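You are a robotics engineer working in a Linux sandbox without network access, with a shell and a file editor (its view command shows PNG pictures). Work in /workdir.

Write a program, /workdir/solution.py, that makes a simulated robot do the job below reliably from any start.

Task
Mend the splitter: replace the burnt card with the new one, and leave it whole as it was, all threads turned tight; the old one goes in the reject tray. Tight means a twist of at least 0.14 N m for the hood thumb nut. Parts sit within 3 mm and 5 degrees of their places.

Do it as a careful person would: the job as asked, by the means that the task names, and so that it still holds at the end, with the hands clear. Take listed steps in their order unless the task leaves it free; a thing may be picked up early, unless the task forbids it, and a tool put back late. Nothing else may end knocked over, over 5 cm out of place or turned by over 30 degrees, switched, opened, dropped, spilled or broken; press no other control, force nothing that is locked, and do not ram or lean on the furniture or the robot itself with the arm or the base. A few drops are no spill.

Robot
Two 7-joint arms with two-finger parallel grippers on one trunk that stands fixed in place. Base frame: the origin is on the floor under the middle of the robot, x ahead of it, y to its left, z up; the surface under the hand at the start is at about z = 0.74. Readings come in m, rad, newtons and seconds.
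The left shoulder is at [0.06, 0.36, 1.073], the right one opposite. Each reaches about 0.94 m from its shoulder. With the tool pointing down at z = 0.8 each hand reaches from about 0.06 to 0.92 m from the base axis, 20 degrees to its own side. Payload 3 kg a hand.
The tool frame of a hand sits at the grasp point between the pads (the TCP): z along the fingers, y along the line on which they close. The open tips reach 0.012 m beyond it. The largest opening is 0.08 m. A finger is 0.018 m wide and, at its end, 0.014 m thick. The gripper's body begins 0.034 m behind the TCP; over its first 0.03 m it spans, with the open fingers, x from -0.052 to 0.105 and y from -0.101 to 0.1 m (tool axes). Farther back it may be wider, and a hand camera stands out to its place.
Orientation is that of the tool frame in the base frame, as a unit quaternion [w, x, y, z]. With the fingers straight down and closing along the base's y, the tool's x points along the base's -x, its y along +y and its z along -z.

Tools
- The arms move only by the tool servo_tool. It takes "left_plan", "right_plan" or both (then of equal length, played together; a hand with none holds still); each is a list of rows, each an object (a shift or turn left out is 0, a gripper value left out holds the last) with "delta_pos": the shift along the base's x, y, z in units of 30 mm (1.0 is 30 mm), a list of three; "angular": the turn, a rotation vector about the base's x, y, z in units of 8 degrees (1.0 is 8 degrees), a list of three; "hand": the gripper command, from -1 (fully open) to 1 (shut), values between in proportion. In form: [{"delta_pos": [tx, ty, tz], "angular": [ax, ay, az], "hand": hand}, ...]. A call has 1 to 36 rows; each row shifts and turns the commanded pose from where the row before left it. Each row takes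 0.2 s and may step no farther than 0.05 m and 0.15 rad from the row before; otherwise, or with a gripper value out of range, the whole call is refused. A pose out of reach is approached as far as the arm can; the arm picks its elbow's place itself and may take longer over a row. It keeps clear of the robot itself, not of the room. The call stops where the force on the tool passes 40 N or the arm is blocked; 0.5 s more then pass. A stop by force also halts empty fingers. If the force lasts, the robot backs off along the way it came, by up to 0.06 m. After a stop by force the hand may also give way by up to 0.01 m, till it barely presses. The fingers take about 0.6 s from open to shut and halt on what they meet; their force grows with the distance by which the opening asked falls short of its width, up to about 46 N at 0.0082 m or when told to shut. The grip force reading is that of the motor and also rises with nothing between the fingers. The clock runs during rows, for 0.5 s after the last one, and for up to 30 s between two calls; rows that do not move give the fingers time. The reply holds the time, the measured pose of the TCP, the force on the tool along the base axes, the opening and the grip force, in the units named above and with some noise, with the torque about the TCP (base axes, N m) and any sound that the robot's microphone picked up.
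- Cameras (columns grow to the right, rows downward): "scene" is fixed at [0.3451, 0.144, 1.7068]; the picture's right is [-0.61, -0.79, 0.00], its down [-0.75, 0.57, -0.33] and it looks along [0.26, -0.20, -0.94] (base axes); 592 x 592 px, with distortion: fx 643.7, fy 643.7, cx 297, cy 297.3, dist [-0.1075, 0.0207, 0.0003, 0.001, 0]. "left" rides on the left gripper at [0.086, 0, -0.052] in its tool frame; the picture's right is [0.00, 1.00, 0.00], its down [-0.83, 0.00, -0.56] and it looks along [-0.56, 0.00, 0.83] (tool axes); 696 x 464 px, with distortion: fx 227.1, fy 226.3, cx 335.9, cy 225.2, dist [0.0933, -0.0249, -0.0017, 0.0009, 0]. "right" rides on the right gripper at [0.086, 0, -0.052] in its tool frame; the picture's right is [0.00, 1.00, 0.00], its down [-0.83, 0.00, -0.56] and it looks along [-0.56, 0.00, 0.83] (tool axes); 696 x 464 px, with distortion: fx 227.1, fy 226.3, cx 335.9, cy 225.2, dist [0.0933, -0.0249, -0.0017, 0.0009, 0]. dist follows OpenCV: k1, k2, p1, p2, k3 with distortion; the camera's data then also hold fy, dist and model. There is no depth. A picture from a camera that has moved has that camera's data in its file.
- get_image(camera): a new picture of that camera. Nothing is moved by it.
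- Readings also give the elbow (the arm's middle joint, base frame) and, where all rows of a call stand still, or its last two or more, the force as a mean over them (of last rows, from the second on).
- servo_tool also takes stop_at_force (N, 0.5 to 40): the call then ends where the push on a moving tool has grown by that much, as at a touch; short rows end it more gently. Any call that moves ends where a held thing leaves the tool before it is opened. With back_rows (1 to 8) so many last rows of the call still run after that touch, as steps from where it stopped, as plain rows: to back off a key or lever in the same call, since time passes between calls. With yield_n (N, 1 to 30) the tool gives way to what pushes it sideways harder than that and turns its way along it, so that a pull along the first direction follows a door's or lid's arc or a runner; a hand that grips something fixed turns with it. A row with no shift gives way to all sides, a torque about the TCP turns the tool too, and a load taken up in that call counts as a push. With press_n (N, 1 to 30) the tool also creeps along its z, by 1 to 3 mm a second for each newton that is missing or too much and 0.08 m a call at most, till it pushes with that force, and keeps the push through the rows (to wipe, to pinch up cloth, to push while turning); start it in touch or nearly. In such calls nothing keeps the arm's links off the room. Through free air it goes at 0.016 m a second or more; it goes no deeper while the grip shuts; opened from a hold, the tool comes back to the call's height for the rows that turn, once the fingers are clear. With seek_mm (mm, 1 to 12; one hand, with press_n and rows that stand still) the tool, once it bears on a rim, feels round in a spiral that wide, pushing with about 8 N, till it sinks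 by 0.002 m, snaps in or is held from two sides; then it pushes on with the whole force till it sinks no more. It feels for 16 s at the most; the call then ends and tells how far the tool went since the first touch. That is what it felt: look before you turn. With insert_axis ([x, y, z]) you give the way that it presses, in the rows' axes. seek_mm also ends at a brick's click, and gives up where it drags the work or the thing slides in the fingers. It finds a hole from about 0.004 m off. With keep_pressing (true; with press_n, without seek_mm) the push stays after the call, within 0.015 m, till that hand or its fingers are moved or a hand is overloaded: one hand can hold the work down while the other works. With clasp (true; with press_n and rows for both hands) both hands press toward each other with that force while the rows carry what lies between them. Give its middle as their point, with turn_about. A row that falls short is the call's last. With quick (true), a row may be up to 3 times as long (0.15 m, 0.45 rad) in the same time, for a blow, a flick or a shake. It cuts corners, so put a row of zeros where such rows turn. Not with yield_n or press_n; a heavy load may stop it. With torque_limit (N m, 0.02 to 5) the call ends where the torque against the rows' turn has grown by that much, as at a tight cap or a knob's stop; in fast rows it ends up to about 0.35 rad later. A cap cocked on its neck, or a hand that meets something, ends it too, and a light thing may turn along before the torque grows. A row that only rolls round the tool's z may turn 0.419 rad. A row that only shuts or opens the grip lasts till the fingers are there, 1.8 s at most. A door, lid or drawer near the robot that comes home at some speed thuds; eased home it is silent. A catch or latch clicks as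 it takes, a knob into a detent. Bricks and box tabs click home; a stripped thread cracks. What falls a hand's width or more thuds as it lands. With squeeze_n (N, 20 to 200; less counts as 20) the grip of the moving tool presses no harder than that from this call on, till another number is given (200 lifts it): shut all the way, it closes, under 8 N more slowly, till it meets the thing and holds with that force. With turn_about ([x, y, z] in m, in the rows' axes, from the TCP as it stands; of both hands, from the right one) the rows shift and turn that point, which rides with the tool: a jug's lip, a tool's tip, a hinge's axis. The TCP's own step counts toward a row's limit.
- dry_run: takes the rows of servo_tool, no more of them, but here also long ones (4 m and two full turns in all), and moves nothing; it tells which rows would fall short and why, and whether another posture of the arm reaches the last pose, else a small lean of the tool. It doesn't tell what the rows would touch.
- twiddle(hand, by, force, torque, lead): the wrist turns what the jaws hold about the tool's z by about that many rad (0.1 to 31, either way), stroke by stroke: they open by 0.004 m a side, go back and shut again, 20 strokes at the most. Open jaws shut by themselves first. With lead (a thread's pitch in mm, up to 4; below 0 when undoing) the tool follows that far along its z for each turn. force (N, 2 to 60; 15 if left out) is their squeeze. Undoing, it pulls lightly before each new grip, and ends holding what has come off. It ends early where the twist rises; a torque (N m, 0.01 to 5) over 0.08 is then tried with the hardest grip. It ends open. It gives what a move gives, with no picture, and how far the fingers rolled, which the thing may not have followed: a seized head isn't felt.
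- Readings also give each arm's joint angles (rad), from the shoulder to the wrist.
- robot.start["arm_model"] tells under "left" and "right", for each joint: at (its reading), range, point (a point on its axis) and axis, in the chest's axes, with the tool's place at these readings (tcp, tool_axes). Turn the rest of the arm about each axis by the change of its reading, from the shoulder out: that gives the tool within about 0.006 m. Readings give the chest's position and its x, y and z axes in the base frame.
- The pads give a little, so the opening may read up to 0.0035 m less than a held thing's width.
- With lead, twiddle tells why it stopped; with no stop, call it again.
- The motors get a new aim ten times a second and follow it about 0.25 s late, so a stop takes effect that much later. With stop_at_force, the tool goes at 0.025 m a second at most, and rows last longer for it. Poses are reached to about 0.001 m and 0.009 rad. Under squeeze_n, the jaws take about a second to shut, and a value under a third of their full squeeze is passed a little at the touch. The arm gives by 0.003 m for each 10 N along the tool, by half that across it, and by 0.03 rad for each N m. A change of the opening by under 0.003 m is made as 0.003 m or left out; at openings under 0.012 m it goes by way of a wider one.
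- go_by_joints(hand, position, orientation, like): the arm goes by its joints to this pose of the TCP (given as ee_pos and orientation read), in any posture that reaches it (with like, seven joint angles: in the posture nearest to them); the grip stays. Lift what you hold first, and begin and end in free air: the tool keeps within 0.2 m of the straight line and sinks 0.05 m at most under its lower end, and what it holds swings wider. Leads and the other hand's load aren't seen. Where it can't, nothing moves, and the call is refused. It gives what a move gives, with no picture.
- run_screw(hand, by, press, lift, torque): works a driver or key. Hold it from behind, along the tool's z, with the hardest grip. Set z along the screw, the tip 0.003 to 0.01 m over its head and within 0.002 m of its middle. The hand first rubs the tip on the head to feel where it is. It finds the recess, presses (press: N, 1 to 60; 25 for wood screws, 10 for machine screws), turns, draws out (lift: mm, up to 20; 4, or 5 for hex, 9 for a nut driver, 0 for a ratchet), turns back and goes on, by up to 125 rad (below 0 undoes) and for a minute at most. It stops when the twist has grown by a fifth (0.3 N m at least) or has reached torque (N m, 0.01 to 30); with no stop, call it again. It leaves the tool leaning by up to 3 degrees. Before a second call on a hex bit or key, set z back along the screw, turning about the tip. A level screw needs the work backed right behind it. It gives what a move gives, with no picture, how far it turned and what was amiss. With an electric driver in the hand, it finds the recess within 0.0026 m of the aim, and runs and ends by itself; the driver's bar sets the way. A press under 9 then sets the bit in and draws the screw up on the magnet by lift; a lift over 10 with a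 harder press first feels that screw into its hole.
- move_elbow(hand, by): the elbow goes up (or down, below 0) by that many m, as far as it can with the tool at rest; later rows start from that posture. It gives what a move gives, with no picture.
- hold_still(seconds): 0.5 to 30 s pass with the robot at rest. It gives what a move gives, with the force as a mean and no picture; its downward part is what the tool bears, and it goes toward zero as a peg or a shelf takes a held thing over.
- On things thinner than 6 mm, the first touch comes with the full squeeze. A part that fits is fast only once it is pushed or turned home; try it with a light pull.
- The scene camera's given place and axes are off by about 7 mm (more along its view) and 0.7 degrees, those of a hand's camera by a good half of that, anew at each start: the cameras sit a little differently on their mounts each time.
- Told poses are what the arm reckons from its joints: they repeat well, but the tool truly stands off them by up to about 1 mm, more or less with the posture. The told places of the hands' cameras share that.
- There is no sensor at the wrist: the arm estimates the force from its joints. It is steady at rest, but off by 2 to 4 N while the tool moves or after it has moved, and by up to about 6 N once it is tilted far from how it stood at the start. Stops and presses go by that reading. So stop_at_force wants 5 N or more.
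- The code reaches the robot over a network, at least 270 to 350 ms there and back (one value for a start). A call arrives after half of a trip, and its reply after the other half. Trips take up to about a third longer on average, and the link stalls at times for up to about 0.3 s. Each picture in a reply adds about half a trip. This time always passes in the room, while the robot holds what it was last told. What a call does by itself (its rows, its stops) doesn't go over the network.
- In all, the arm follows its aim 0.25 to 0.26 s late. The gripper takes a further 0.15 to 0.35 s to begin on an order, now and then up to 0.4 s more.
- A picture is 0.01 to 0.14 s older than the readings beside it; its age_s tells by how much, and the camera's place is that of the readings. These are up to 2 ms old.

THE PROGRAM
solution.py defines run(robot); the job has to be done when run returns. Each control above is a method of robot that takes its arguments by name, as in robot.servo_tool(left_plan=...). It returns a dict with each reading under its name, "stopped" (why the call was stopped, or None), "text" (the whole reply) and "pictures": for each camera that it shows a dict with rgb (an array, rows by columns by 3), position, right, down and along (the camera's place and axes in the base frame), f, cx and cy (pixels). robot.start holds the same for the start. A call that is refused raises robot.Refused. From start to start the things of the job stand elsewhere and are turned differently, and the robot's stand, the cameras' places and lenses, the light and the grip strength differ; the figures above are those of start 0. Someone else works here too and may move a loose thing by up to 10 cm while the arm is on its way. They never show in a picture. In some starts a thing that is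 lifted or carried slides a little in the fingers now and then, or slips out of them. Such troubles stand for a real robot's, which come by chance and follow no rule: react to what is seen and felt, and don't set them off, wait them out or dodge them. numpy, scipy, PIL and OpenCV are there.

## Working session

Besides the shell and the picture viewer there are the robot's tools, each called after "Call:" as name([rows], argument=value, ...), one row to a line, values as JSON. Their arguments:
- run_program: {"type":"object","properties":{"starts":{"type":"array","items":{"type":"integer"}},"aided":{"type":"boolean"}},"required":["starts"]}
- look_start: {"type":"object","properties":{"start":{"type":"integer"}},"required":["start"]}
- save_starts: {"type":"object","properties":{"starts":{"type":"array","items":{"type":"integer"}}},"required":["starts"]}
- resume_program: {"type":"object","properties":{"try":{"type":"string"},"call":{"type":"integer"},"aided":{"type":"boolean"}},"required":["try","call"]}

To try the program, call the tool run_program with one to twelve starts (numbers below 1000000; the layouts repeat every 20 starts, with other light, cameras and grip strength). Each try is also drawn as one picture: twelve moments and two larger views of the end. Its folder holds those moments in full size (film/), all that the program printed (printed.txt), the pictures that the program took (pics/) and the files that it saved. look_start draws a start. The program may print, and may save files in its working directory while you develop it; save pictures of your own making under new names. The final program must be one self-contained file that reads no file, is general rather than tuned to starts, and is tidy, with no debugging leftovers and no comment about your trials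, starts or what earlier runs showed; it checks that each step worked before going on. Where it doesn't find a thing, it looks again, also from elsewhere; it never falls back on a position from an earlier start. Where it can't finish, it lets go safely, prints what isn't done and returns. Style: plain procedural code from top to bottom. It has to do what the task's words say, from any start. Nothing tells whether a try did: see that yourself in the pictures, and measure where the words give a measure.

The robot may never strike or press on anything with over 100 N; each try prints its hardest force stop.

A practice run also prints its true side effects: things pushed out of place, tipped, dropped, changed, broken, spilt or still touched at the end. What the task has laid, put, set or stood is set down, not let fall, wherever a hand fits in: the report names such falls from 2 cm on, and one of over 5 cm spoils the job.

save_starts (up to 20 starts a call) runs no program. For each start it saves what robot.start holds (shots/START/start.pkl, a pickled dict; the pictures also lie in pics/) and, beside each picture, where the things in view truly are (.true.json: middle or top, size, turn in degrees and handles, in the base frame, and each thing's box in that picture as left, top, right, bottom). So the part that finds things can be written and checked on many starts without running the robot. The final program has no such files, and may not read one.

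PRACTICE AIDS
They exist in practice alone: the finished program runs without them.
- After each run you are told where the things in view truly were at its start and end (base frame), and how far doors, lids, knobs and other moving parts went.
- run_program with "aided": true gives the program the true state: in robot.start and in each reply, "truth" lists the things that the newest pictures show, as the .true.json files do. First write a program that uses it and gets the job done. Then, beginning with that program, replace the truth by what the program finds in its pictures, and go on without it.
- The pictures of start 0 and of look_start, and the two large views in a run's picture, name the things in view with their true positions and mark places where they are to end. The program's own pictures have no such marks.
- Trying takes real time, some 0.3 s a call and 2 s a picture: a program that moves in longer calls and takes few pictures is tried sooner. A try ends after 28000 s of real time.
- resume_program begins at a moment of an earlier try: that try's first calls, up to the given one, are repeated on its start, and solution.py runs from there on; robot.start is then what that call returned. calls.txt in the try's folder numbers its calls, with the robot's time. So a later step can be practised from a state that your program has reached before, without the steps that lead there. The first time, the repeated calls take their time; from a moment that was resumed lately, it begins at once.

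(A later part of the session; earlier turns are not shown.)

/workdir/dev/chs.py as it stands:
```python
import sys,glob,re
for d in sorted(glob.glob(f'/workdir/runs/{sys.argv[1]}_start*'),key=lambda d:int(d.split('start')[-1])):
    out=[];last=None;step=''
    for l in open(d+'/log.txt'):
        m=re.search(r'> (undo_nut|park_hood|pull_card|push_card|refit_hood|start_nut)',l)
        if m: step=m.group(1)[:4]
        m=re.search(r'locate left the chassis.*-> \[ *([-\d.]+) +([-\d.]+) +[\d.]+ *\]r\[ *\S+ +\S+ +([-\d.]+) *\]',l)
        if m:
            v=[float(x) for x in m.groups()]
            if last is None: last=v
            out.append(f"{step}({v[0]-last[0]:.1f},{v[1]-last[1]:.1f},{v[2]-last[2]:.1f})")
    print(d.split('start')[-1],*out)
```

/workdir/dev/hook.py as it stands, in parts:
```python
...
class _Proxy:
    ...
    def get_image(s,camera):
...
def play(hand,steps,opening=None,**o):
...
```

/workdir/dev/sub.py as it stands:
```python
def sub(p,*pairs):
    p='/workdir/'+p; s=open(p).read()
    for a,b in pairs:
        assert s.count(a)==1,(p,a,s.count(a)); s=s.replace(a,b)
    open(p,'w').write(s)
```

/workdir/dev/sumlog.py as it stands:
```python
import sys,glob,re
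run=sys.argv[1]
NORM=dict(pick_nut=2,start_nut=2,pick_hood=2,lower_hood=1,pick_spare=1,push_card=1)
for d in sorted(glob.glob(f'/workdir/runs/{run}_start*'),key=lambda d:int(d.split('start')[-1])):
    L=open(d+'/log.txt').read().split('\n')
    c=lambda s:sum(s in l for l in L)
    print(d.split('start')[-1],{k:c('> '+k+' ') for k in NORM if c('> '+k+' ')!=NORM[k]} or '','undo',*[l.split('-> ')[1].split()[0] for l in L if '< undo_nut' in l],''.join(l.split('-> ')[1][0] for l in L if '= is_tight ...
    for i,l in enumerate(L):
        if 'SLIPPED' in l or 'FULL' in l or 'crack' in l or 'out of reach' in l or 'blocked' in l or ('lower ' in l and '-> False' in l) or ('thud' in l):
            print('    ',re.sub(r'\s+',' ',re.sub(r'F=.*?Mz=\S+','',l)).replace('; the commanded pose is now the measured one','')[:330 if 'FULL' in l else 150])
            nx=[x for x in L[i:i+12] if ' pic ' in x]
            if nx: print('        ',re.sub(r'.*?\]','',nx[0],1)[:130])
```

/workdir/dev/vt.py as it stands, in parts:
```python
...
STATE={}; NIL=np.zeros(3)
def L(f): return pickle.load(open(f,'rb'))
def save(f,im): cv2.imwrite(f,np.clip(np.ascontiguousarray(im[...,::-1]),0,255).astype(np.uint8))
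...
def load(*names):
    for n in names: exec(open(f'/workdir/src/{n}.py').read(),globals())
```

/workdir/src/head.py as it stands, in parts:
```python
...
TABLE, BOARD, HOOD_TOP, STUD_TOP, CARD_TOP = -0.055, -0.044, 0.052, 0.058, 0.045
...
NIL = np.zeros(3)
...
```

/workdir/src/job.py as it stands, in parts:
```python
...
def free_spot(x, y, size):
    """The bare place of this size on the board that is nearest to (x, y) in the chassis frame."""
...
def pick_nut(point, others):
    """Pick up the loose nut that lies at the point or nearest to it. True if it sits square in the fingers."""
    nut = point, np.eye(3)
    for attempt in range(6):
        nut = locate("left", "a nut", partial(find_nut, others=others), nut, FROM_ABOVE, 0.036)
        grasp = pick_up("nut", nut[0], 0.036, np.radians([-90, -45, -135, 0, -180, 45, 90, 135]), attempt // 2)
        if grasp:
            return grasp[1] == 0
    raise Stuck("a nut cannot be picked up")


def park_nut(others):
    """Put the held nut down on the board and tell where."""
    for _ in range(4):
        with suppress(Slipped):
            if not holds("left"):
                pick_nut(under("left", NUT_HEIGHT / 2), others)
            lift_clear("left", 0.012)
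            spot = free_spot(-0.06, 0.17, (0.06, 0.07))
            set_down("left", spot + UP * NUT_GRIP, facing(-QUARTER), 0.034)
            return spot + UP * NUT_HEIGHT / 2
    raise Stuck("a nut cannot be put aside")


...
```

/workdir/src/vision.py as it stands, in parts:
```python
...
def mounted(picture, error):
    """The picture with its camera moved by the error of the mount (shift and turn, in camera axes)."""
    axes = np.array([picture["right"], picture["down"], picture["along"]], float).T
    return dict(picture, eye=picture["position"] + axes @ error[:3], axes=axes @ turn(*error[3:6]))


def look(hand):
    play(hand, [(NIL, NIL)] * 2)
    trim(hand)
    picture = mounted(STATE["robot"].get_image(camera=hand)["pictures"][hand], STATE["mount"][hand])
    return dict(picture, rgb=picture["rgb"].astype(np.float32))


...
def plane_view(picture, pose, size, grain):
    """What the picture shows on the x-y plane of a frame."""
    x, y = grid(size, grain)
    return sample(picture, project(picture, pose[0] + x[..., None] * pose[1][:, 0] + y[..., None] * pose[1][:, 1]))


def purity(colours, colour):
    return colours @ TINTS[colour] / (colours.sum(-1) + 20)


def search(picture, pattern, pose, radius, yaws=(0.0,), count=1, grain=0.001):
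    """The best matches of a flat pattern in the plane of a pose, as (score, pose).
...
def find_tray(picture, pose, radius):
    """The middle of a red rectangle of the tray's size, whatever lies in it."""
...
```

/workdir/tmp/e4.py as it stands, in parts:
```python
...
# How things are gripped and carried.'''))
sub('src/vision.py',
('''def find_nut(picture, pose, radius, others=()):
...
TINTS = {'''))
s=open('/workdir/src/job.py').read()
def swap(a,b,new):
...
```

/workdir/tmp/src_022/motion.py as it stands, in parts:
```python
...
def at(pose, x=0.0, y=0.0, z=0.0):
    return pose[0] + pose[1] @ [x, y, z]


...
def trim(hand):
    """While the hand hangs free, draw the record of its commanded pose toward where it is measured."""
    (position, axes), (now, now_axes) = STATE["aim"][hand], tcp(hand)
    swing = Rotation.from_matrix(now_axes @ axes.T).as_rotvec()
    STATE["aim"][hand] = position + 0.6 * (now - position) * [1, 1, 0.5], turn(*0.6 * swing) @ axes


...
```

Call:
run_program(starts=[121,122,123,124,125,126], aided=true)

```text
start 121: the program ran to its end; ended at 237 s after 124 calls; force stops 0; side effects: none; picture: runs/023_start121/film.png
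truly, at the start (base frame, m): card hood middle [0.665, 0.12, 0.821], turned -90.0 degrees; card middle [0.63, -0.043, 0.777], turned -90.0 degrees; hood thumb nut middle [0.665, 0.176, 0.852], turned -90.0 degrees; hood thumb nut middle [0.665, 0.064, 0.852], turned -90.0 degrees; reject tray top [0.627, -0.141, 0.755], turned -129.0 degrees; reject tray middle [0.627, -0.141, 0.762], turned -129.0 degrees; splitter chassis middle [0.663, 0.12, 0.802], turned -90.0 degrees; repair board middle [0.675, 0.12, 0.751], turned -90.0 degrees
truly, at the end (base frame, m): card hood middle [0.666, 0.12, 0.821], turned -90.0 degrees; card middle [0.63, -0.043, 0.777], turned -90.0 degrees; hood thumb nut middle [0.508, 0.32, 0.745], turned -170.0 degrees; hood thumb nut middle [0.665, 0.064, 0.852], turned -90.0 degrees; reject tray top [0.627, -0.141, 0.755], turned -129.0 degrees; reject tray middle [0.627, -0.141, 0.762], turned -129.0 degrees; splitter chassis middle [0.664, 0.12, 0.802], turned -90.0 degrees
Stopped: there is no room on the board to put a part aside. Not done: open the splitter; put the burnt card in the reject tray; seat the new card; refit the hood; tighten the nuts.

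start 122: the program ran to its end; ended at 850 s after 446 calls; force stops 0; side effects: none; picture: runs/023_start122/film.png
truly, at the start (base frame, m): card hood middle [0.615, 0.12, 0.821], turned -90.0 degrees; card middle [0.58, -0.043, 0.777], turned -90.0 degrees; hood thumb nut middle [0.615, 0.176, 0.852], turned -90.0 degrees; hood thumb nut middle [0.615, 0.064, 0.852], turned -90.0 degrees; reject tray top [0.655, -0.135, 0.755], turned -90.0 degrees; reject tray middle [0.655, -0.135, 0.762], turned -90.0 degrees; splitter chassis middle [0.613, 0.12, 0.802], turned -90.0 degrees; repair board middle [0.625, 0.12, 0.751], turned -90.0 degrees
truly, at the end (base frame, m): card hood middle [0.615, 0.12, 0.821], turned -90.0 degrees; hood thumb nut middle [0.615, 0.064, 0.852], turned -3.0 degrees; hood thumb nut middle [0.615, 0.176, 0.852], turned -11.0 degrees; burnt card middle [0.659, -0.135, 0.759], turned -178.0 degrees; reject tray top [0.655, -0.135, 0.755], turned -90.0 degrees; reject tray middle [0.655, -0.135, 0.762], turned -90.0 degrees; splitter chassis middle [0.613, 0.12, 0.802], turned -90.0 degrees; repair board middle [0.625, 0.12, 0.751], turned -90.0 degrees
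The splitter is mended.

start 123: the program ran to its end; ended at 874 s after 446 calls; force stops 0; side effects: none; picture: runs/023_start123/film.png
truly, at the start (base frame, m): card hood middle [0.615, 0.12, 0.821], turned -90.0 degrees; card middle [0.58, -0.043, 0.777], turned -90.0 degrees; hood thumb nut middle [0.615, 0.176, 0.852], turned -90.0 degrees; hood thumb nut middle [0.615, 0.064, 0.852], turned -90.0 degrees; reject tray top [0.655, -0.135, 0.755], turned -90.0 degrees; reject tray middle [0.655, -0.135, 0.762], turned -90.0 degrees; splitter chassis middle [0.613, 0.12, 0.802], turned -90.0 degrees; repair board middle [0.625, 0.12, 0.751], turned -90.0 degrees; splitter leaflet middle [0.867, 0.101, 0.873], turned -96.0 degrees; notebook middle [0.95, -0.37, 0.746], turned -98.0 degrees
truly, at the end (base frame, m): card hood middle [0.614, 0.121, 0.821], turned -90.0 degrees; hood thumb nut middle [0.613, 0.066, 0.852], turned -19.0 degrees; hood thumb nut middle [0.613, 0.178, 0.852], turned -10.0 degrees; burnt card middle [0.66, -0.134, 0.759], turned -179.0 degrees; reject tray top [0.655, -0.134, 0.755], turned -90.0 degrees; reject tray middle [0.655, -0.134, 0.762], turned -90.0 degrees; splitter chassis middle [0.611, 0.122, 0.802], turned -90.0 degrees; repair board middle [0.625, 0.121, 0.751], turned -90.0 degrees
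The splitter is mended.

start 124: the program ran to its end; ended at 852 s after 423 calls; force stops 1, the hardest at 40 N; side effects: none; picture: runs/023_start124/film.png
truly, at the start (base frame, m): card hood middle [0.615, 0.12, 0.821], turned -90.0 degrees; card middle [0.58, -0.043, 0.777], turned -90.0 degrees; hood thumb nut middle [0.615, 0.176, 0.852], turned -90.0 degrees; hood thumb nut middle [0.615, 0.064, 0.852], turned -90.0 degrees; reject tray top [0.572, -0.122, 0.755], turned -157.0 degrees; splitter chassis middle [0.613, 0.12, 0.802], turned -90.0 degrees; reject tray middle [0.572, -0.122, 0.762], turned -157.0 degrees; repair board middle [0.625, 0.12, 0.751], turned -90.0 degrees; splitter leaflet middle [0.866, 0.146, 0.873], turned -89.0 degrees
truly, at the end (base frame, m): card hood middle [0.616, 0.119, 0.821], turned -90.0 degrees; hood thumb nut middle [0.616, 0.175, 0.852], turned -24.0 degrees; hood thumb nut middle [0.616, 0.063, 0.852], turned -17.0 degrees; burnt card middle [0.579, -0.123, 0.759], turned -177.0 degrees; reject tray top [0.573, -0.122, 0.755], turned -157.0 degrees; reject tray middle [0.573, -0.122, 0.762], turned -157.0 degrees; splitter chassis middle [0.615, 0.119, 0.802], turned -90.0 degrees; repair board middle [0.626, 0.12, 0.751], turned -90.0 degrees
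The splitter is mended.

start 125: the program ran to its end; ended at 854 s after 427 calls; force stops 0; side effects: none; picture: runs/023_start125/film.png
truly, at the start (base frame, m): card hood middle [0.615, 0.07, 0.821], turned -90.0 degrees; card middle [0.58, -0.093, 0.777], turned -90.0 degrees; hood thumb nut middle [0.615, 0.126, 0.852], turned -90.0 degrees; hood thumb nut middle [0.615, 0.014, 0.852], turned -90.0 degrees; reject tray top [0.574, -0.162, 0.755], turned 178.0 degrees; splitter chassis middle [0.613, 0.07, 0.802], turned -90.0 degrees; reject tray middle [0.574, -0.162, 0.762], turned 178.0 degrees; repair board middle [0.625, 0.07, 0.751], turned -90.0 degrees; splitter leaflet middle [0.862, 0.094, 0.873], turned -85.0 degrees
truly, at the end (base frame, m): card hood middle [0.616, 0.071, 0.821], turned -90.0 degrees; hood thumb nut middle [0.616, 0.127, 0.852], turned -16.0 degrees; hood thumb nut middle [0.615, 0.015, 0.852], turned -6.0 degrees; burnt card middle [0.58, -0.163, 0.759], turned -179.0 degrees; reject tray top [0.575, -0.162, 0.755], turned 178.0 degrees; reject tray middle [0.575, -0.162, 0.762], turned 178.0 degrees; splitter chassis middle [0.614, 0.071, 0.802], turned -90.0 degrees
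The splitter is mended.

start 126: the program ran to its end; ended at 885 s after 449 calls; force stops 0; side effects: none; picture: runs/023_start126/film.png
truly, at the start (base frame, m): card hood middle [0.665, 0.12, 0.821], turned -90.0 degrees; card middle [0.63, -0.043, 0.777], turned -90.0 degrees; hood thumb nut middle [0.665, 0.176, 0.852], turned -90.0 degrees; hood thumb nut middle [0.665, 0.064, 0.852], turned -90.0 degrees; reject tray top [0.626, -0.135, 0.755], turned 177.0 degrees; splitter chassis middle [0.663, 0.12, 0.802], turned -90.0 degrees; reject tray middle [0.626, -0.135, 0.762], turned 177.0 degrees; repair board middle [0.675, 0.12, 0.751], turned -90.0 degrees; splitter leaflet middle [0.917, 0.155, 0.873], turned -83.0 degrees
truly, at the end (base frame, m): card hood middle [0.665, 0.121, 0.821], turned -90.0 degrees; hood thumb nut middle [0.665, 0.177, 0.852], turned -50.0 degrees; hood thumb nut middle [0.664, 0.065, 0.852], turned -2.0 degrees; burnt card middle [0.632, -0.136, 0.759], turned -178.0 degrees; reject tray top [0.626, -0.134, 0.755], turned 177.0 degrees; reject tray middle [0.626, -0.134, 0.762], turned 177.0 degrees; splitter chassis middle [0.663, 0.121, 0.802], turned -90.0 degrees
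The splitter is mended.
```

```bash
cd /workdir && sed -i 's/locate left the chassis\.\*->/seek left.*->/' dev/chs.py && python dev/sumlog.py 023; grep -n "free_spot" -A6 runs/023_start121/log.txt | cut -c1-200 | head -30; grep "= seek" runs/023_start122/log.txt | head -5 | cut -c1-160; cat dev/vt.py
```

```text
121 {'pick_nut': 0, 'start_nut': 0, 'pick_hood': 0, 'lower_hood': 0, 'pick_spare': 0, 'push_card': 0} undo 9 
122  undo 9 9 TT 06 07
      548.1 SLIPPED l p=[552. 286.4 799.8]r[ 0. 0. -89.8] w=0.0 g=30.1 [] call 298
          nut[598, 329, 756]y122t0
123  undo 9 9 TT 04 05
      557.3 SLIPPED l p=[551.9 287.8 800.6]r[ -0.1 0.1 -89.8] w=0.0 g=32.1 [] call 298
          nut[585, 327, 756]y105t0
124  undo 9 9 TT 06 05
      341.9 FULL ['stopped in row 13 (left hand): the force on the tool passed its limit at 40 N (the readings are from after the stop)']
          nut[556, 324, 756]y112t0
125  undo 9 9 TT 05 03 seek_mm:1
126  undo 9 9 TT 04 07
      559.2 SLIPPED l p=[602.7 288.1 800.3]r[ 0.4 0.3 -90. ] w=0.0 g=34.3 [] call 297
         
      578.8 SLIPPED l p=[602.4 287.6 799.8]r[ -0.3 0.1 -90.2] w=0.0 g=34.5 [] call 310
         
58: 200.8    > free_spot -0.0600 0.1700 . call 104
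59- 205.0      pic 16 call 108 left [0.2491, 0.4661, 1.3168] hood[666, 120, 821]y-90t0 nut[687, 350, 961]y-170t0(in l [-0.5  0.8  3.8]) chassis[664, 120, 802]y-90t0
60- 209.5      pic 17 call 111 left [0.181, 0.4373, 1.3658] nut[628, 380, 1001]y-170t0(in l [-1.2  0.5  4.1])
61- 214.5      pic 18 call 114 left [0.2649, 0.4831, 1.2961] nut[667, 260, 961]y101t0(in l [0.1 0.7 3.8])
62- 214.5  > let_go call 114
63- 228.6    = touch left 0.0700 -> True l p=[506.2 319.7 752.1]r[ 0.1  0.1 -0.7] F=[1.2, 0.0, -0.4] Mz=-0.03 w=0.019 g=44.9
64- 230.1    = grip left 0.0330 -> None l p=[506.3 319.6 752.1]r[ 0.   0.1 -0.7] F=[1.1, 0.0, 0.4] Mz=-0.01 w=0.033 g=0.1
  16.1    = seek left 0.0200 -> [615.4 117.6 794.1]r[-0.   0.  -0.2] 
 100.4    = seek left -> [614.7 120.  794.9]r[0.  0.  0.3] 
 221.7    = seek left -> [614.8 119.7 794.9]r[0.  0.  0.3] 
 349.3      = seek left 0.0800 -> [615.2 119.2 847. ]r[0.  0.1 0.2] 
 378.4  = seek left -> [615.1 119.6 794.9]r[0.  0.  0.4] 
import glob,pickle,sys,time
import numpy as np, cv2
from scipy.optimize import least_squares
from scipy.ndimage import gaussian_filter1d
from scipy.spatial.transform import Rotation
np.set_printoptions(suppress=True,linewidth=200,precision=2)
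STATE={}; NIL=np.zeros(3)
def L(f): return pickle.load(open(f,'rb'))
def save(f,im): cv2.imwrite(f,np.clip(np.ascontiguousarray(im[...,::-1]),0,255).astype(np.uint8))
def T(d,name): return [t for t in d['truth'] if t['name']==name and 'centre' in t]
def load(*names):
    for n in names: exec(open(f'/workdir/src/{n}.py').read(),globals())/workdir/dev/sumlog.py:12: DeprecationWarning: 'count' is passed as positional argument
  if nx: print('        ',re.sub(r'.*?\]','',nx[0],1)[:130])
```

```bash
cd /workdir && cat > tmp/v1.py <<'E'
exec(open('dev/vt.py').read()); load('head','motion','vision')
ims=[]
for n in (16,17,18):
    d=L(f'runs/023_start121/snap_{n:03d}.pkl'); ims.append(d['rgb'])
    p=dict(mounted(d,d['mount']),rgb=d['rgb'].astype(np.float32))
    ch=d['chassis']; pose=(at(ch,0,0.23,BOARD),ch[1])
    v=plane_view(p,pose,(0.26,0.24),0.001); pu=purity(cv2.blur(v,(5,5)),'blue')
    print(np.percentile(pu,[5,25,50,75,95]), v[60,120])
    ims.append(cv2.resize(np.hstack([v,np.repeat(np.clip(pu*1000,0,255)[...,None],3,2)]),(696,464)))
save('tmp/a.png',np.vstack([np.hstack(ims[i:i+2]) for i in (0,2,4)])[::1])
E
python tmp/v1.py; grep -n "SLIPPED" -B14 -A3 runs/023_start122/log.txt | cut -c1-220
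```

```text
[-0.07  0.    0.06  0.07  0.08] [103.25 126.82 142.2 ]
[-0.07 -0.04  0.06  0.07  0.07] [109.73 135.91 149.72]
[-0.07  0.    0.06  0.07  0.07] [113.97 139.8  156.01]
170- 523.1    < lower_hood -> True l p=[615.8 119.2 830.8]r[ -0.1  -0.1 -89.7] F=[2.3, 0.8, -1.3] Mz=0.13 w=0.0556 g=42.9
171- 524.5    = grip left 0.0800 -> None l p=[615.9 119.2 830.8]r[ -0.1  -0.1 -89.7] F=[2.2, 0.8, -1.2] Mz=0.1 w=0.0798 g=0.1
172- 530.3    pic 36 call 286 left [0.3018, 0.4341, 1.2788] hood[616, 120, 821]y-90t0
173- 530.3    = fit_hood 0.0200 -> 1.00:[616.1 119.3 847.1]r[0.1 0.1 0.4] 
174- 530.3    = seek left 0.0800 -> [616.1 119.3 847.1]r[0.1 0.1 0.4] 
175- 530.3  < refit_hood -> None l p=[615.4 120.  907. ]r[ -0.5   0.  -74.2] F=[-1.2, -2.3, -1.7] Mz=0.04 w=0.0798 g=0.0
176- 530.3  > fit_nut 0.0560 [553.9 284.7 756.2] [] 9 call 286
177- 530.3    > pick_nut [553.9 284.7 756.2] [] call 286
178- 533.9      pic 37 call 289 left [0.2389, 0.4899, 1.3129]
179- 533.9      = seek left 0.0360 -> [552.2 286.1 762. ]r[-0.  0.  0.] 
180- 533.9      > pick_up nut [552.2 286.1 762. ] 0.0360 . 0 call 289
181- 540.5        = lower left -> True l p=[551.9 286.2 782.2]r[  0.    0.  -89.8] F=[0.4, 2.2, 0.6] Mz=0.09 w=0.0364 g=0.1
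182- 544.1        = touch left 0.0300 -> True l p=[552.6 285.7 774.4]r[  0.1  -0.1 -89.8] F=[-0.3, -0.4, 2.8] Mz=-0.04 w=0.0364 g=0.0
183- 546.7        = grip left -> None l p=[551.6 285.7 775.2]r[  0.    0.  -89.8] F=[1.4, -0.2, 2.6] Mz=0.17 w=0.0 g=30.3
184: 548.1        SLIPPED l p=[552.  286.4 799.8]r[  0.    0.  -89.8] F=[-0.7, 0.5, -1.4] Mz=0.04 w=0.0 g=30.1 [] call 298
185- 548.1      < pick_up -> None l p=[552.  286.4 799.8]r[  0.    0.  -89.8] F=[-0.7, 0.5, -1.4] Mz=0.04 w=0.0 g=30.1
186- 552.5      pic 38 call 302 left [0.2358, 0.486, 1.318] nut[598, 329, 756]y122t0
187- 555.6      pic 39 call 305 left [0.2601, 0.48, 1.3011]
```

View /workdir/tmp/a.png

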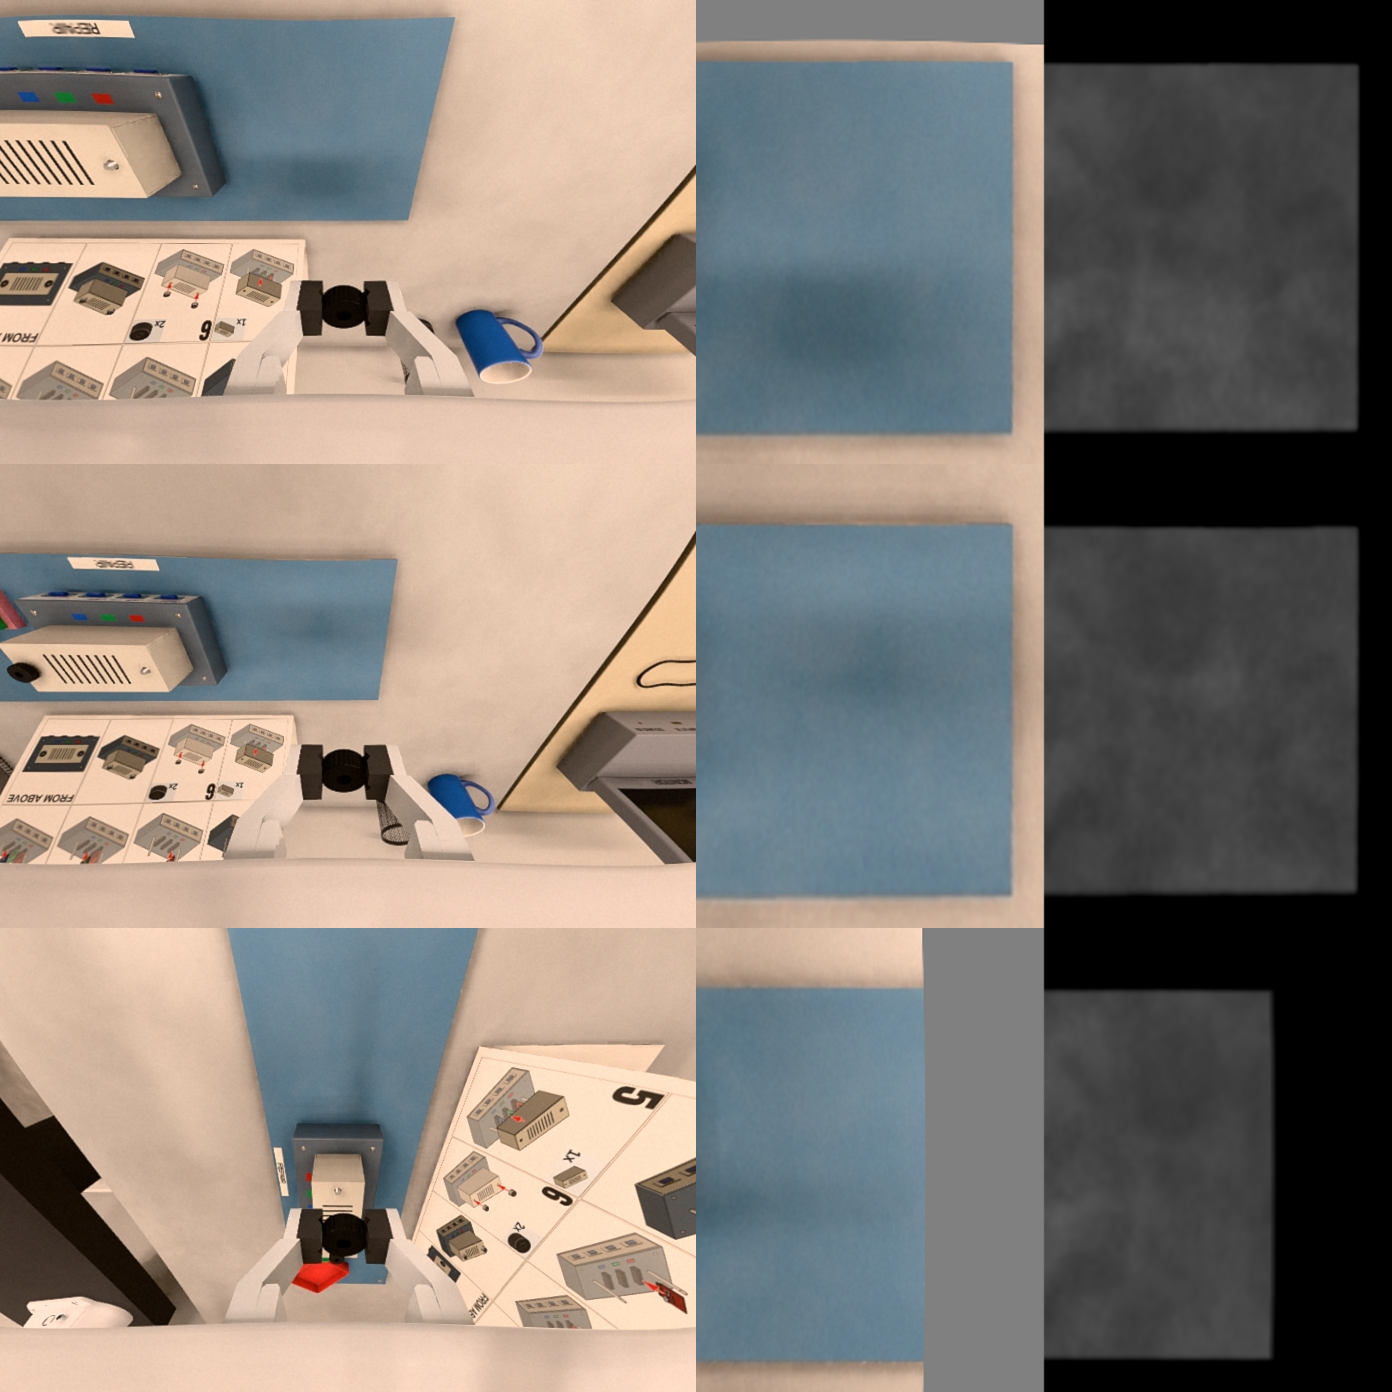

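```bash
cd /workdir && grep -n "SLIPPED" -B8 -A8 runs/023_start126/log.txt | cut -c1-170 | sed 's/F=.*Mz=[^ ]*//' | head -48; cat > tmp/v2.py <<'E'
exec(open('dev/vt.py').read()); load('head','motion','vision')
for dname in sorted(glob.glob('runs/02[123]_start*')):
    out=[]
    for cam in ('left','right'):
        ws=[]
        for f in sorted(glob.glob(dname+'/snap_*.pkl')):
            d=L(f)
            if d['cam']!=cam: continue
            ws.append(np.median(d['rgb'][-40:,100:-100].reshape(-1,3),0))
        if ws:
            ws=np.array(ws); r=ws/ws.mean(1)[:,None]
            out.append(f"{cam} {np.median(ws,0)} sd {r.std(0).max():.3f} lum {ws.mean(1).min():.0f}-{ws.mean(1).max():.0f}")
    print(dname[5:],*out)
E
python tmp/v2.py
```

```text
176- 540.7  > fit_nut 0.0560 [604.7 285.7 756.5] [] 9 call 285
177- 540.7    > pick_nut [604.7 285.7 756.5] [] call 285
178- 544.5      pic 37 call 288 left [0.2371, 0.375, 1.347]
179- 544.5      = seek left 0.0360 -> [602.6 287.6 762.7]r[ 0.  0. -0.] 
180- 544.5      > pick_up nut [602.6 287.6 762.7] 0.0360 . 0 call 288
181- 551.4        = lower left -> True l p=[602.  287.8 783.2]r[ -0.1  -0.1 -90.1]  w=0.0356 g=0.0
182- 555.1        = touch left 0.0300 -> True l p=[603.1 287.9 774.1]r[ -0.   -0.1 -90. ]  w=0.0356 g=0.0
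183- 557.8        = grip left -> None l p=[603.  287.7 775.5]r[  0.4   0.3 -90.2]  w=0.0 g=33.8
184: 559.2        SLIPPED l p=[602.7 288.1 800.3]r[  0.4   0.3 -90. ]  w=0.0 g=34.3 [] call 297
185- 559.2      < pick_up -> None l p=[602.7 288.1 800.3]r[  0.4   0.3 -90. ]  w=0.0 g=34.3
186- 563.7      pic 38 call 301 left [0.2359, 0.375, 1.3479]
187- 563.7      = seek left 0.0360 -> [602.8 287.6 765.5]r[0. 0. 0.] 
188- 563.7      > pick_up nut [602.8 287.6 765.5] 0.0360 . 0 call 301
189- 570.6        = lower left -> True l p=[602.8 287.7 786.2]r[ -0.1  -0.1 -90.2]  w=0.036 g=0.0
190- 574.8        = touch left 0.0300 -> True l p=[602.5 287.  774.1]r[  0.3  -0.4 -90.2]  w=0.0358 g=0.1
191- 577.3        = grip left -> None l p=[602.8 287.3 775.3]r[ -0.3   0.1 -90.2]  w=0.0 g=33.7
192: 578.8        SLIPPED l p=[602.4 287.6 799.8]r[ -0.3   0.1 -90.2]  w=0.0 g=34.5 [] call 310
193- 578.8      < pick_up -> None l p=[602.4 287.6 799.8]r[ -0.3   0.1 -90.2]  w=0.0 g=34.5
194- 583.1      pic 39 call 314 left [0.235, 0.375, 1.348]
195- 583.1      = seek left 0.0360 -> [602.7 287.7 766.6]r[0. 0. 0.] 
196- 583.1      > pick_up nut [602.7 287.7 766.6] 0.0360 . 1 call 314
197- 590.5        = lower left -> True l p=[602.9 287.1 787. ]r[  0.1   0.  -45. ]  w=0.036 g=0.1
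198- 595.9        = touch left 0.0300 -> True l p=[602.7 287.9 763.5]r[  0.    0.1 -44.9]  w=0.036 g=0.1
199- 598.4        = grip left -> None l p=[603.  287.7 764.8]r[  0.    0.1 -44.9]  w=0.0194 g=44.3
200- 599.8      < pick_up -> . l p=[602.5 287.8 789.3]r[  0.    0.1 -45. ]  w=0.0194 g=44.6
021_start1 left [206. 201. 190.] sd 0.005 lum 178-236 right [192. 185. 173.] sd 0.008 lum 134-192
021_start17 left [164. 166. 167.] sd 0.005 lum 153-197 right [173.5 177.  179. ] sd 0.006 lum 126-196
021_start23 left [163.  152.  137.5] sd 0.007 lum 117-183 right [194. 186. 168.] sd 0.008 lum 109-203
021_start27 left [160. 154. 146.] sd 0.007 lum 126-188 right [150. 143. 134.] sd 0.006 lum 105-179
021_start28 left [150. 148. 141.] sd 0.007 lum 128-172 right [127. 128. 126.] sd 0.007 lum 113-138
021_start29 left [183. 175. 161.] sd 0.006 lum 149-211 right [162. 165. 161.] sd 0.005 lum 108-188
021_start30 left [162. 159. 142.] sd 0.007 lum 140-201 right [167. 152. 125.] sd 0.005 lum 108-188
021_start31 left [184. 180. 178.] sd 0.006 lum 161-214 right [207. 206. 204.] sd 0.009 lum 135-225
021_start36 left [176.5 169.5 161.5] sd 0.006 lum 133-211 right [197. 176. 161.] sd 0.007 lum 112-199
021_start38 left [172. 167. 159.] sd 0.006 lum 150-199 right [176. 162. 146.] sd 0.018 lum 124-214
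021_start4 left [171. 166. 156.] sd 0.006 lum 144-207 right [196. 190. 183.] sd 0.009 lum 124-207
021_start45 left [142. 140. 138.] sd 0.007 lum 123-164 right [147.5 146.  144.5] sd 0.009 lum 101-163
022_start101 left [165. 154. 147.] sd 0.005 lum 132-175 right [177. 181. 183.] sd 0.006 lum 132-208
022_start102 left [185. 175. 163.] sd 0.008 lum 151-201 right [160. 151. 141.] sd 0.008 lum 119-161
022_start103 left [163. 155. 137.] sd 0.005 lum 128-192 right [178. 178. 169.] sd 0.015 lum 127-242
022_start104 left [173. 168. 158.] sd 0.010 lum 137-233 right [162. 169. 166.] sd 0.015 lum 119-201
022_start105 left [178. 172. 157.] sd 0.008 lum 142-192 right [187. 181. 166.] sd 0.015 lum 136-228
022_start106 left [204. 201. 195.] sd 0.006 lum 161-251 right [190. 182. 177.] sd 0.007 lum 150-205
022_start107 left [188. 184. 176.] sd 0.007 lum 155-210 right [152. 150. 147.] sd 0.013 lum 97-182
022_start108 left [182. 169. 151.] sd 0.008 lum 132-213 right [200. 183. 163.] sd 0.009 lum 133-199
022_start109 left [180. 174. 162.] sd 0.010 lum 145-234 right [188. 175. 155.] sd 0.017 lum 114-214
022_start110 left [182. 176. 172.] sd 0.007 lum 148-205 right [169. 166. 153.] sd 0.028 lum 108-205
022_start111 left [184. 184. 179.] sd 0.007 lum 164-220 right [177. 174. 161.] sd 0.016 lum 119-218
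022_start112 left [162. 155. 142.] sd 0.005 lum 122-180 right [139. 132. 117.] sd 0.007 lum 94-156
023_start121 left [207. 177. 156.] sd 0.007 lum 154-221 right [172. 157. 142.] sd 0.008 lum 137-189
023_start122 left [188. 182. 167.] sd 0.008 lum 147-222 right [204. 200. 192.] sd 0.007 lum 148-242
023_start123 left [168. 168. 161.] sd 0.007 lum 128-201 right [182. 176. 168.] sd 0.008 lum 123-192
023_start124 left [163. 162. 153.] sd 0.008 lum 121-174 right [197. 204. 200.] sd 0.016 lum 127-221
023_start125 left [170. 165. 161.] sd 0.005 lum 129-209 right [154. 156. 149.] sd 0.008 lum 128-202
023_start126 left [235. 228. 211.] sd 0.010 lum 169-251 right [195. 188. 178.] sd 0.009 lum 134-210
```

```bash
cd /workdir && for s in 122 123 124 125 126; do echo == $s; grep -E "< free_spot|< pick_up" runs/023_start$s/log.txt | cut -c1-110; grep -oE "nut\[[0-9, -]*75[0-9]\]" runs/023_start$s/log.txt | tr '\n' ' '; echo; done; grep "FULL" -B6 runs/023_start124/log.txt | cut -c1-200
```

```text
== 122
 201.7    < free_spot -> [553.9 284.7 750.9] l p=[633. 350. 965.]r[-0.2 -0.5  0. ] F=[0.0, -0.6, -1.9] Mz=-0.0
 324.9    < free_spot -> [594.  284.6 750.9] l p=[634.1 350.3 965.5]r[-0.1 -0.3  0.5] F=[1.1, 0.2, -0.7] Mz=0.
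 344.9  < free_spot -> [633.6 364.8 750.9] l p=[634.2 350.1 964.6]r[-0.2  0.   0.5] F=[0.2, -0.9, -1.1] Mz=0.0
 548.1      < pick_up -> None l p=[552.  286.4 799.8]r[  0.    0.  -89.8] F=[-0.7, 0.5, -1.4] Mz=0.04 w=0.0 g=
 570.5      < pick_up -> . l p=[594.  285.5 789.5]r[  0.    0.  -89.4] F=[0.4, 0.8, -1.5] Mz=0.0 w=0.0185 g=43
 720.5      < pick_up -> . l p=[598.6 329.2 789.6]r[  0.    0.  -89.6] F=[1.0, -0.3, 0.2] Mz=-0.06 w=0.0189 g=
nut[554, 286, 756] nut[552, 286, 756] nut[594, 285, 756] nut[598, 329, 756] 
== 123
 205.7    < free_spot -> [553.8 285.7 750.9] l p=[633.3 350.9 964.7]r[0.1 0.1 0.3] F=[-0.1, -1.1, -1.7] Mz=-0.
 329.3    < free_spot -> [592.8 286.  750.9] l p=[632.5 351.3 964.6]r[0.3 0.1 0.5] F=[0.6, -1.2, -1.6] Mz=-0.1
 349.4  < free_spot -> [632.4 376.1 750.9] l p=[631.9 350.9 964.3]r[-0.5  0.1  0. ] F=[0.3, -0.2, -1.4] Mz=-0.
 557.3      < pick_up -> None l p=[551.9 287.8 800.6]r[ -0.1   0.1 -89.8] F=[0.8, -0.7, -2.3] Mz=-0.12 w=0.0 g
 580.7      < pick_up -> . l p=[592.7 287.5 789.2]r[  0.    0.  -89.8] F=[1.6, 0.5, -2.6] Mz=-0.27 w=0.0186 g=
 736.5      < pick_up -> . l p=[583.9 327.6 789.3]r[  0.1   0.  -89.7] F=[1.0, 0.2, -2.0] Mz=-0.07 w=0.0189 g=
nut[554, 286, 756] nut[552, 286, 756] nut[593, 287, 756] nut[594, 287, 756] nut[585, 327, 756] 
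== 124
 207.4    < free_spot -> [555.4 285.  750.9] l p=[636.  349.8 964.6]r[-0.1  0.2  0.1] F=[-0.4, 0.3, -0.5] Mz=0
 332.6    < free_spot -> [556.2 325.  750.9] l p=[636.7 350.9 966.2]r[0.  0.1 0.5] F=[0.6, -0.1, -0.5] Mz=0.1 
 353.0  < free_spot -> [636.3 355.  750.9] l p=[636.6 350.5 965.2]r[-0.2 -0.1 -0.2] F=[-0.9, 1.4, -1.5] Mz=0.0
 567.4      < pick_up -> . l p=[556.8 284.6 789.1]r[  0.1   0.  -89.8] F=[0.3, 0.5, -0.6] Mz=0.04 w=0.0189 g=3
 717.4      < pick_up -> . l p=[556.8 324.1 789.3]r[ -0.1   0.1 -89.9] F=[-0.5, 1.1, -1.1] Mz=0.0 w=0.0186 g=3
nut[556, 285, 756] nut[556, 324, 756] 
== 125
 208.3    < free_spot -> [556.3 236.  750.7] l p=[636.2 301.1 964.4]r[ 0.1  0.1 -0.1] F=[1.9, -0.2, 1.8] Mz=-0
 332.2    < free_spot -> [558.7 277.4 750.7] l p=[638.8 301.5 963.8]r[-0.2 -0.1 -1. ] F=[1.9, -1.2, 0.8] Mz=-0
 352.2  < free_spot -> [639.1 306.3 750.7] l p=[639.1 301.5 964.5]r[-0.1 -0.2 -0.8] F=[-0.9, -0.3, 1.4] Mz=-0.
 565.7      < pick_up -> . l p=[557.7 237.3 789.3]r[ -0.1  -0.1 -90.4] F=[1.5, 0.5, -0.7] Mz=-0.13 w=0.0186 g=
 715.4      < pick_up -> . l p=[559.5 278.6 788.9]r[  0.1   0.3 -90.6] F=[1.6, -0.5, 0.2] Mz=-0.08 w=0.0184 g=
nut[557, 236, 756] nut[559, 278, 756] 
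== 126
 205.5    < free_spot -> [604.7 285.7 751.2] l p=[684.6 351.2 964.8]r[ 0.3 -0.3  0. ] F=[-0.6, 0.4, -0.4] Mz=0
 329.4    < free_spot -> [645.  286.1 751.2] l p=[685.4 351.3 965.9]r[0.  0.  0.1] F=[-0.2, 0.2, -0.6] Mz=0.08
 349.7  < free_spot -> [685.1 366.1 751.2] l p=[684.9 351.2 964.6]r[-0.2 -0.1 -0.2] F=[0.1, 0.6, -0.7] Mz=0.18
 559.2      < pick_up -> None l p=[602.7 288.1 800.3]r[  0.4   0.3 -90. ] F=[0.4, -0.1, -0.5] Mz=0.2 w=0.0 g=3
 578.8      < pick_up -> None l p=[602.4 287.6 799.8]r[ -0.3   0.1 -90.2] F=[0.8, -1.0, -0.7] Mz=0.2 w=0.0 g=3
 599.8      < pick_up -> . l p=[602.5 287.8 789.3]r[  0.    0.1 -45. ] F=[1.3, 0.2, -0.4] Mz=0.05 w=0.0194 g=4
 750.5      < pick_up -> . l p=[644.5 287.7 788.8]r[  0.1   0.4 -90. ] F=[0.5, -0.3, -0.4] Mz=0.17 w=0.0187 g=
nut[604, 286, 756] nut[602, 286, 756] nut[644, 286, 756] nut[602, 287, 756] 
 326.1    = held_fast left -> False l p=[616.   63.7 866.4]r[-0.1  0.  23.7] F=[1.0, 1.6, -0.6] Mz=-0.01 w=0.0189 g=38.8
 326.1  < undo_nut -> 9 l p=[616.   63.7 866.4]r[-0.1  0.  23.7] F=[1.0, 1.6, -0.6] Mz=-0.01 w=0.0189 g=38.8
 326.1  > park_nut [[555.4 285.  756.1]] call 159
 327.6    > free_spot -0.0600 0.1700 . call 160
 332.6      pic 18 call 164 left [0.2081, 0.4289, 1.3559] hood[616, 120, 821]y-90t0 card[581, -43, 777]y-90t0 nut[637, 350, 962]y-158t0(in l [-0.3 -0.9  4.2]) tray[573, -122, 762]y-157t0
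 332.6    < free_spot -> [556.2 325.  750.9] l p=[636.7 350.9 966.2]r[0.  0.1 0.5] F=[0.6, -0.1, -0.5] Mz=0.1 w=0.0189 g=39.3
 341.9    FULL ['stopped in row 13 (left hand): the force on the tool passed its limit at 40 N (the readings are from after the stop); the commanded pose is now the measured one']
```

```bash
cd /workdir && cat > tmp/e5.py <<'E'
import sys; sys.path.insert(0,'dev')
from sub import sub
sub('src/vision.py',('''def look(hand):
    play(hand, [(NIL, NIL)] * 2)
    trim(hand)
    picture = mounted(STATE["robot"].get_image(camera=hand)["pictures"][hand], STATE["mount"][hand])
    return dict(picture, rgb=picture["rgb"].astype(np.float32))
''','''def balanced(picture):
    """The picture without its colour cast, judged by the grey gripper along its lower edge."""
    grey = np.median(picture["rgb"][-40:].reshape(-1, 3), axis=0) + 1
    return dict(picture, rgb=(picture["rgb"] * grey.mean() / grey).astype(np.float32))


def look(hand):
    play(hand, [(NIL, NIL)] * 2)
    trim(hand)
    return balanced(mounted(STATE["robot"].get_image(camera=hand)["pictures"][hand], STATE["mount"][hand]))
'''))
sub('src/job.py',('free_spot(-0.06, 0.17, (0.06, 0.07))','free_spot(-0.05, 0.17, (0.085, 0.07))'),
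 ('np.radians([-90, -45, -135, 0, -180, 45, 90, 135]), attempt // 2)','np.radians([-90, -45, -135, 0, -180, 45, 90, 135]), attempt)'))
E
python tmp/e5.py; cat > tmp/v3.py <<'E'
exec(open('dev/vt.py').read()); load('head','motion','vision')
import re
for dname in sorted(glob.glob('runs/02[123]_start*')):
    log=open(dname+'/log.txt').read().split('\n'); out=[]
    def pic_before(key,k=0):
        i=[j for j,l in enumerate(log) if key in l]
        if not i: return None
        n=[re.search(r'pic (\d+)',l).group(1) for l in log[:i[k]] if ' pic ' in l][-1]
        d=L(f'{dname}/snap_{int(n):03d}.pkl'); STATE.update(level=d['level'],chassis=d['chassis'])
        return d,balanced(mounted(d,d['mount']))
    r=pic_before('free_spot',-1 if '023' in dname else 0) if '023' in dname else pic_before('= free_spots') or pic_before('< free_spots')
    if r:
        d,p=r; ch=d['chassis']; pu=purity(cv2.blur(plane_view(p,(at(ch,0.04,0.23,BOARD),ch[1]),(0.1,0.16),0.002),(3,3)),'blue')
        out.append(f"board {pu.min():.3f} {np.median(pu):.3f}")
    r=pic_before('= tray_has_card',-1)
    if r:
        d,p=r; ch=d['chassis']; tray=find_tray(p,(at(ch,0,-0.24,BOARD+0.011),ch[1]),0.13)
        pu=purity(plane_view(p,tray,(0.07,0.07),0.002),'red')
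        out.append(f"tray {np.percentile(pu,[5,20,50,80,95])} has {np.mean(pu<0.15):.2f}")
    print(dname[5:],*out)
E
python tmp/v3.py
```

```text
021_start1 board 0.124 0.138 tray [-0.26 -0.02  0.34  0.39  0.49] has 0.28
021_start17 board 0.123 0.141 tray [-0.2   0.01  0.32  0.39  0.41] has 0.28
021_start23 board 0.130 0.145 tray [-0.31 -0.    0.4   0.48  0.52] has 0.24
021_start27 board 0.133 0.150 tray [-0.27  0.    0.34  0.42  0.46] has 0.24
021_start28 board 0.122 0.145 tray [-0.26  0.01  0.29  0.35  0.41] has 0.26
021_start29 board 0.123 0.137 tray [-0.29  0.03  0.36  0.44  0.46] has 0.24
021_start30 board 0.125 0.138 tray [-0.27  0.06  0.36  0.43  0.46] has 0.24
021_start31 board 0.123 0.137 tray [-0.29  0.    0.35  0.42  0.45] has 0.26
021_start36 board 0.141 0.155 tray [-0.32 -0.02  0.38  0.45  0.49] has 0.24
021_start38 board 0.123 0.139 tray [-0.28 -0.02  0.35  0.43  0.46] has 0.24
021_start4 board 0.132 0.146 tray [-0.23 -0.01  0.39  0.44  0.5 ] has 0.24
021_start45 board 0.136 0.153 tray [-0.2   0.03  0.35  0.43  0.46] has 0.26
022_start101 board 0.127 0.145 tray [-0.25  0.    0.32  0.36  0.48] has 0.27
022_start102 board 0.118 0.136 tray [-0.24  0.05  0.29  0.35  0.4 ] has 0.25
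022_start103 board 0.129 0.143 tray [-0.32  0.04  0.36  0.43  0.47] has 0.25
022_start104 board 0.135 0.152 tray [-0.26 -0.02  0.38  0.44  0.5 ] has 0.26
022_start105 board 0.121 0.137 tray [-0.18  0.03  0.31  0.39  0.4 ] has 0.26
022_start106 board 0.118 0.132 tray [-0.2   0.02  0.32  0.4   0.42] has 0.27
022_start107 board 0.124 0.141 tray [-0.34 -0.02  0.41  0.48  0.52] has 0.25
022_start108 board 0.127 0.141 tray [-0.26 -0.01  0.33  0.4   0.42] has 0.25
022_start109 board 0.127 0.143 tray [-0.27  0.01  0.33  0.4   0.43] has 0.25
022_start110 board 0.133 0.157 tray [-0.31 -0.02  0.33  0.41  0.44] has 0.24
022_start111 board 0.124 0.139 tray [-0.28  0.01  0.32  0.39  0.42] has 0.26
022_start112 board 0.130 0.142 tray [-0.29  0.04  0.44  0.5   0.53] has 0.24
023_start121 board -0.136 0.126
023_start122 board 0.123 0.137 tray [-0.26 -0.01  0.33  0.4   0.44] has 0.24
023_start123 board 0.125 0.140 tray [-0.28  0.03  0.35  0.42  0.45] has 0.26
023_start124 board 0.129 0.143 tray [-0.2   0.02  0.31  0.36  0.44] has 0.27
023_start125 board 0.128 0.141 tray [-0.25  0.02  0.37  0.46  0.48] has 0.26
023_start126 board 0.105 0.117 tray [-0.21  0.02  0.35  0.43  0.45] has 0.25
```

```bash
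cd /workdir && grep -h "< burnt_colour" runs/02[0123]_start*/log.txt | awk '{print $5}' | sort | uniq -c; cat > tmp/v4.py <<'E'
exec(open('dev/vt.py').read()); load('head','motion','vision')
import re
tiles=[]
for dname in sorted(glob.glob('runs/02[123]_start*'))[::2]:
    log=open(dname+'/log.txt').read().split('\n')
    i=[j for j,l in enumerate(log) if '= tray_has_card' in l]
    if not i: continue
    n=[re.search(r'pic (\d+)',l).group(1) for l in log[:i[-1]] if ' pic ' in l][-1]
    d=L(f'{dname}/snap_{int(n):03d}.pkl'); p=balanced(mounted(d,d['mount'])); ch=d['chassis']
    v=plane_view(p,(at(ch,0,-0.24,BOARD+0.011),ch[1]),(0.26,0.26),0.002); pu=purity(v,'red')
    m=np.zeros(v.shape); m[pu>0.15]=(0,0,200); m[pu>0.22]=(0,200,0); m[pu>0.28]=(200,200,0); m[pu>0.33]=255
    tiles.append(np.hstack([v,m]))
while len(tiles)%4: tiles.append(tiles[0]*0)
save('tmp/a.png',np.vstack([np.hstack(tiles[i:i+4]) for i in range(0,len(tiles),4)]))
E
python tmp/v4.py
```

```text
     29 green
```

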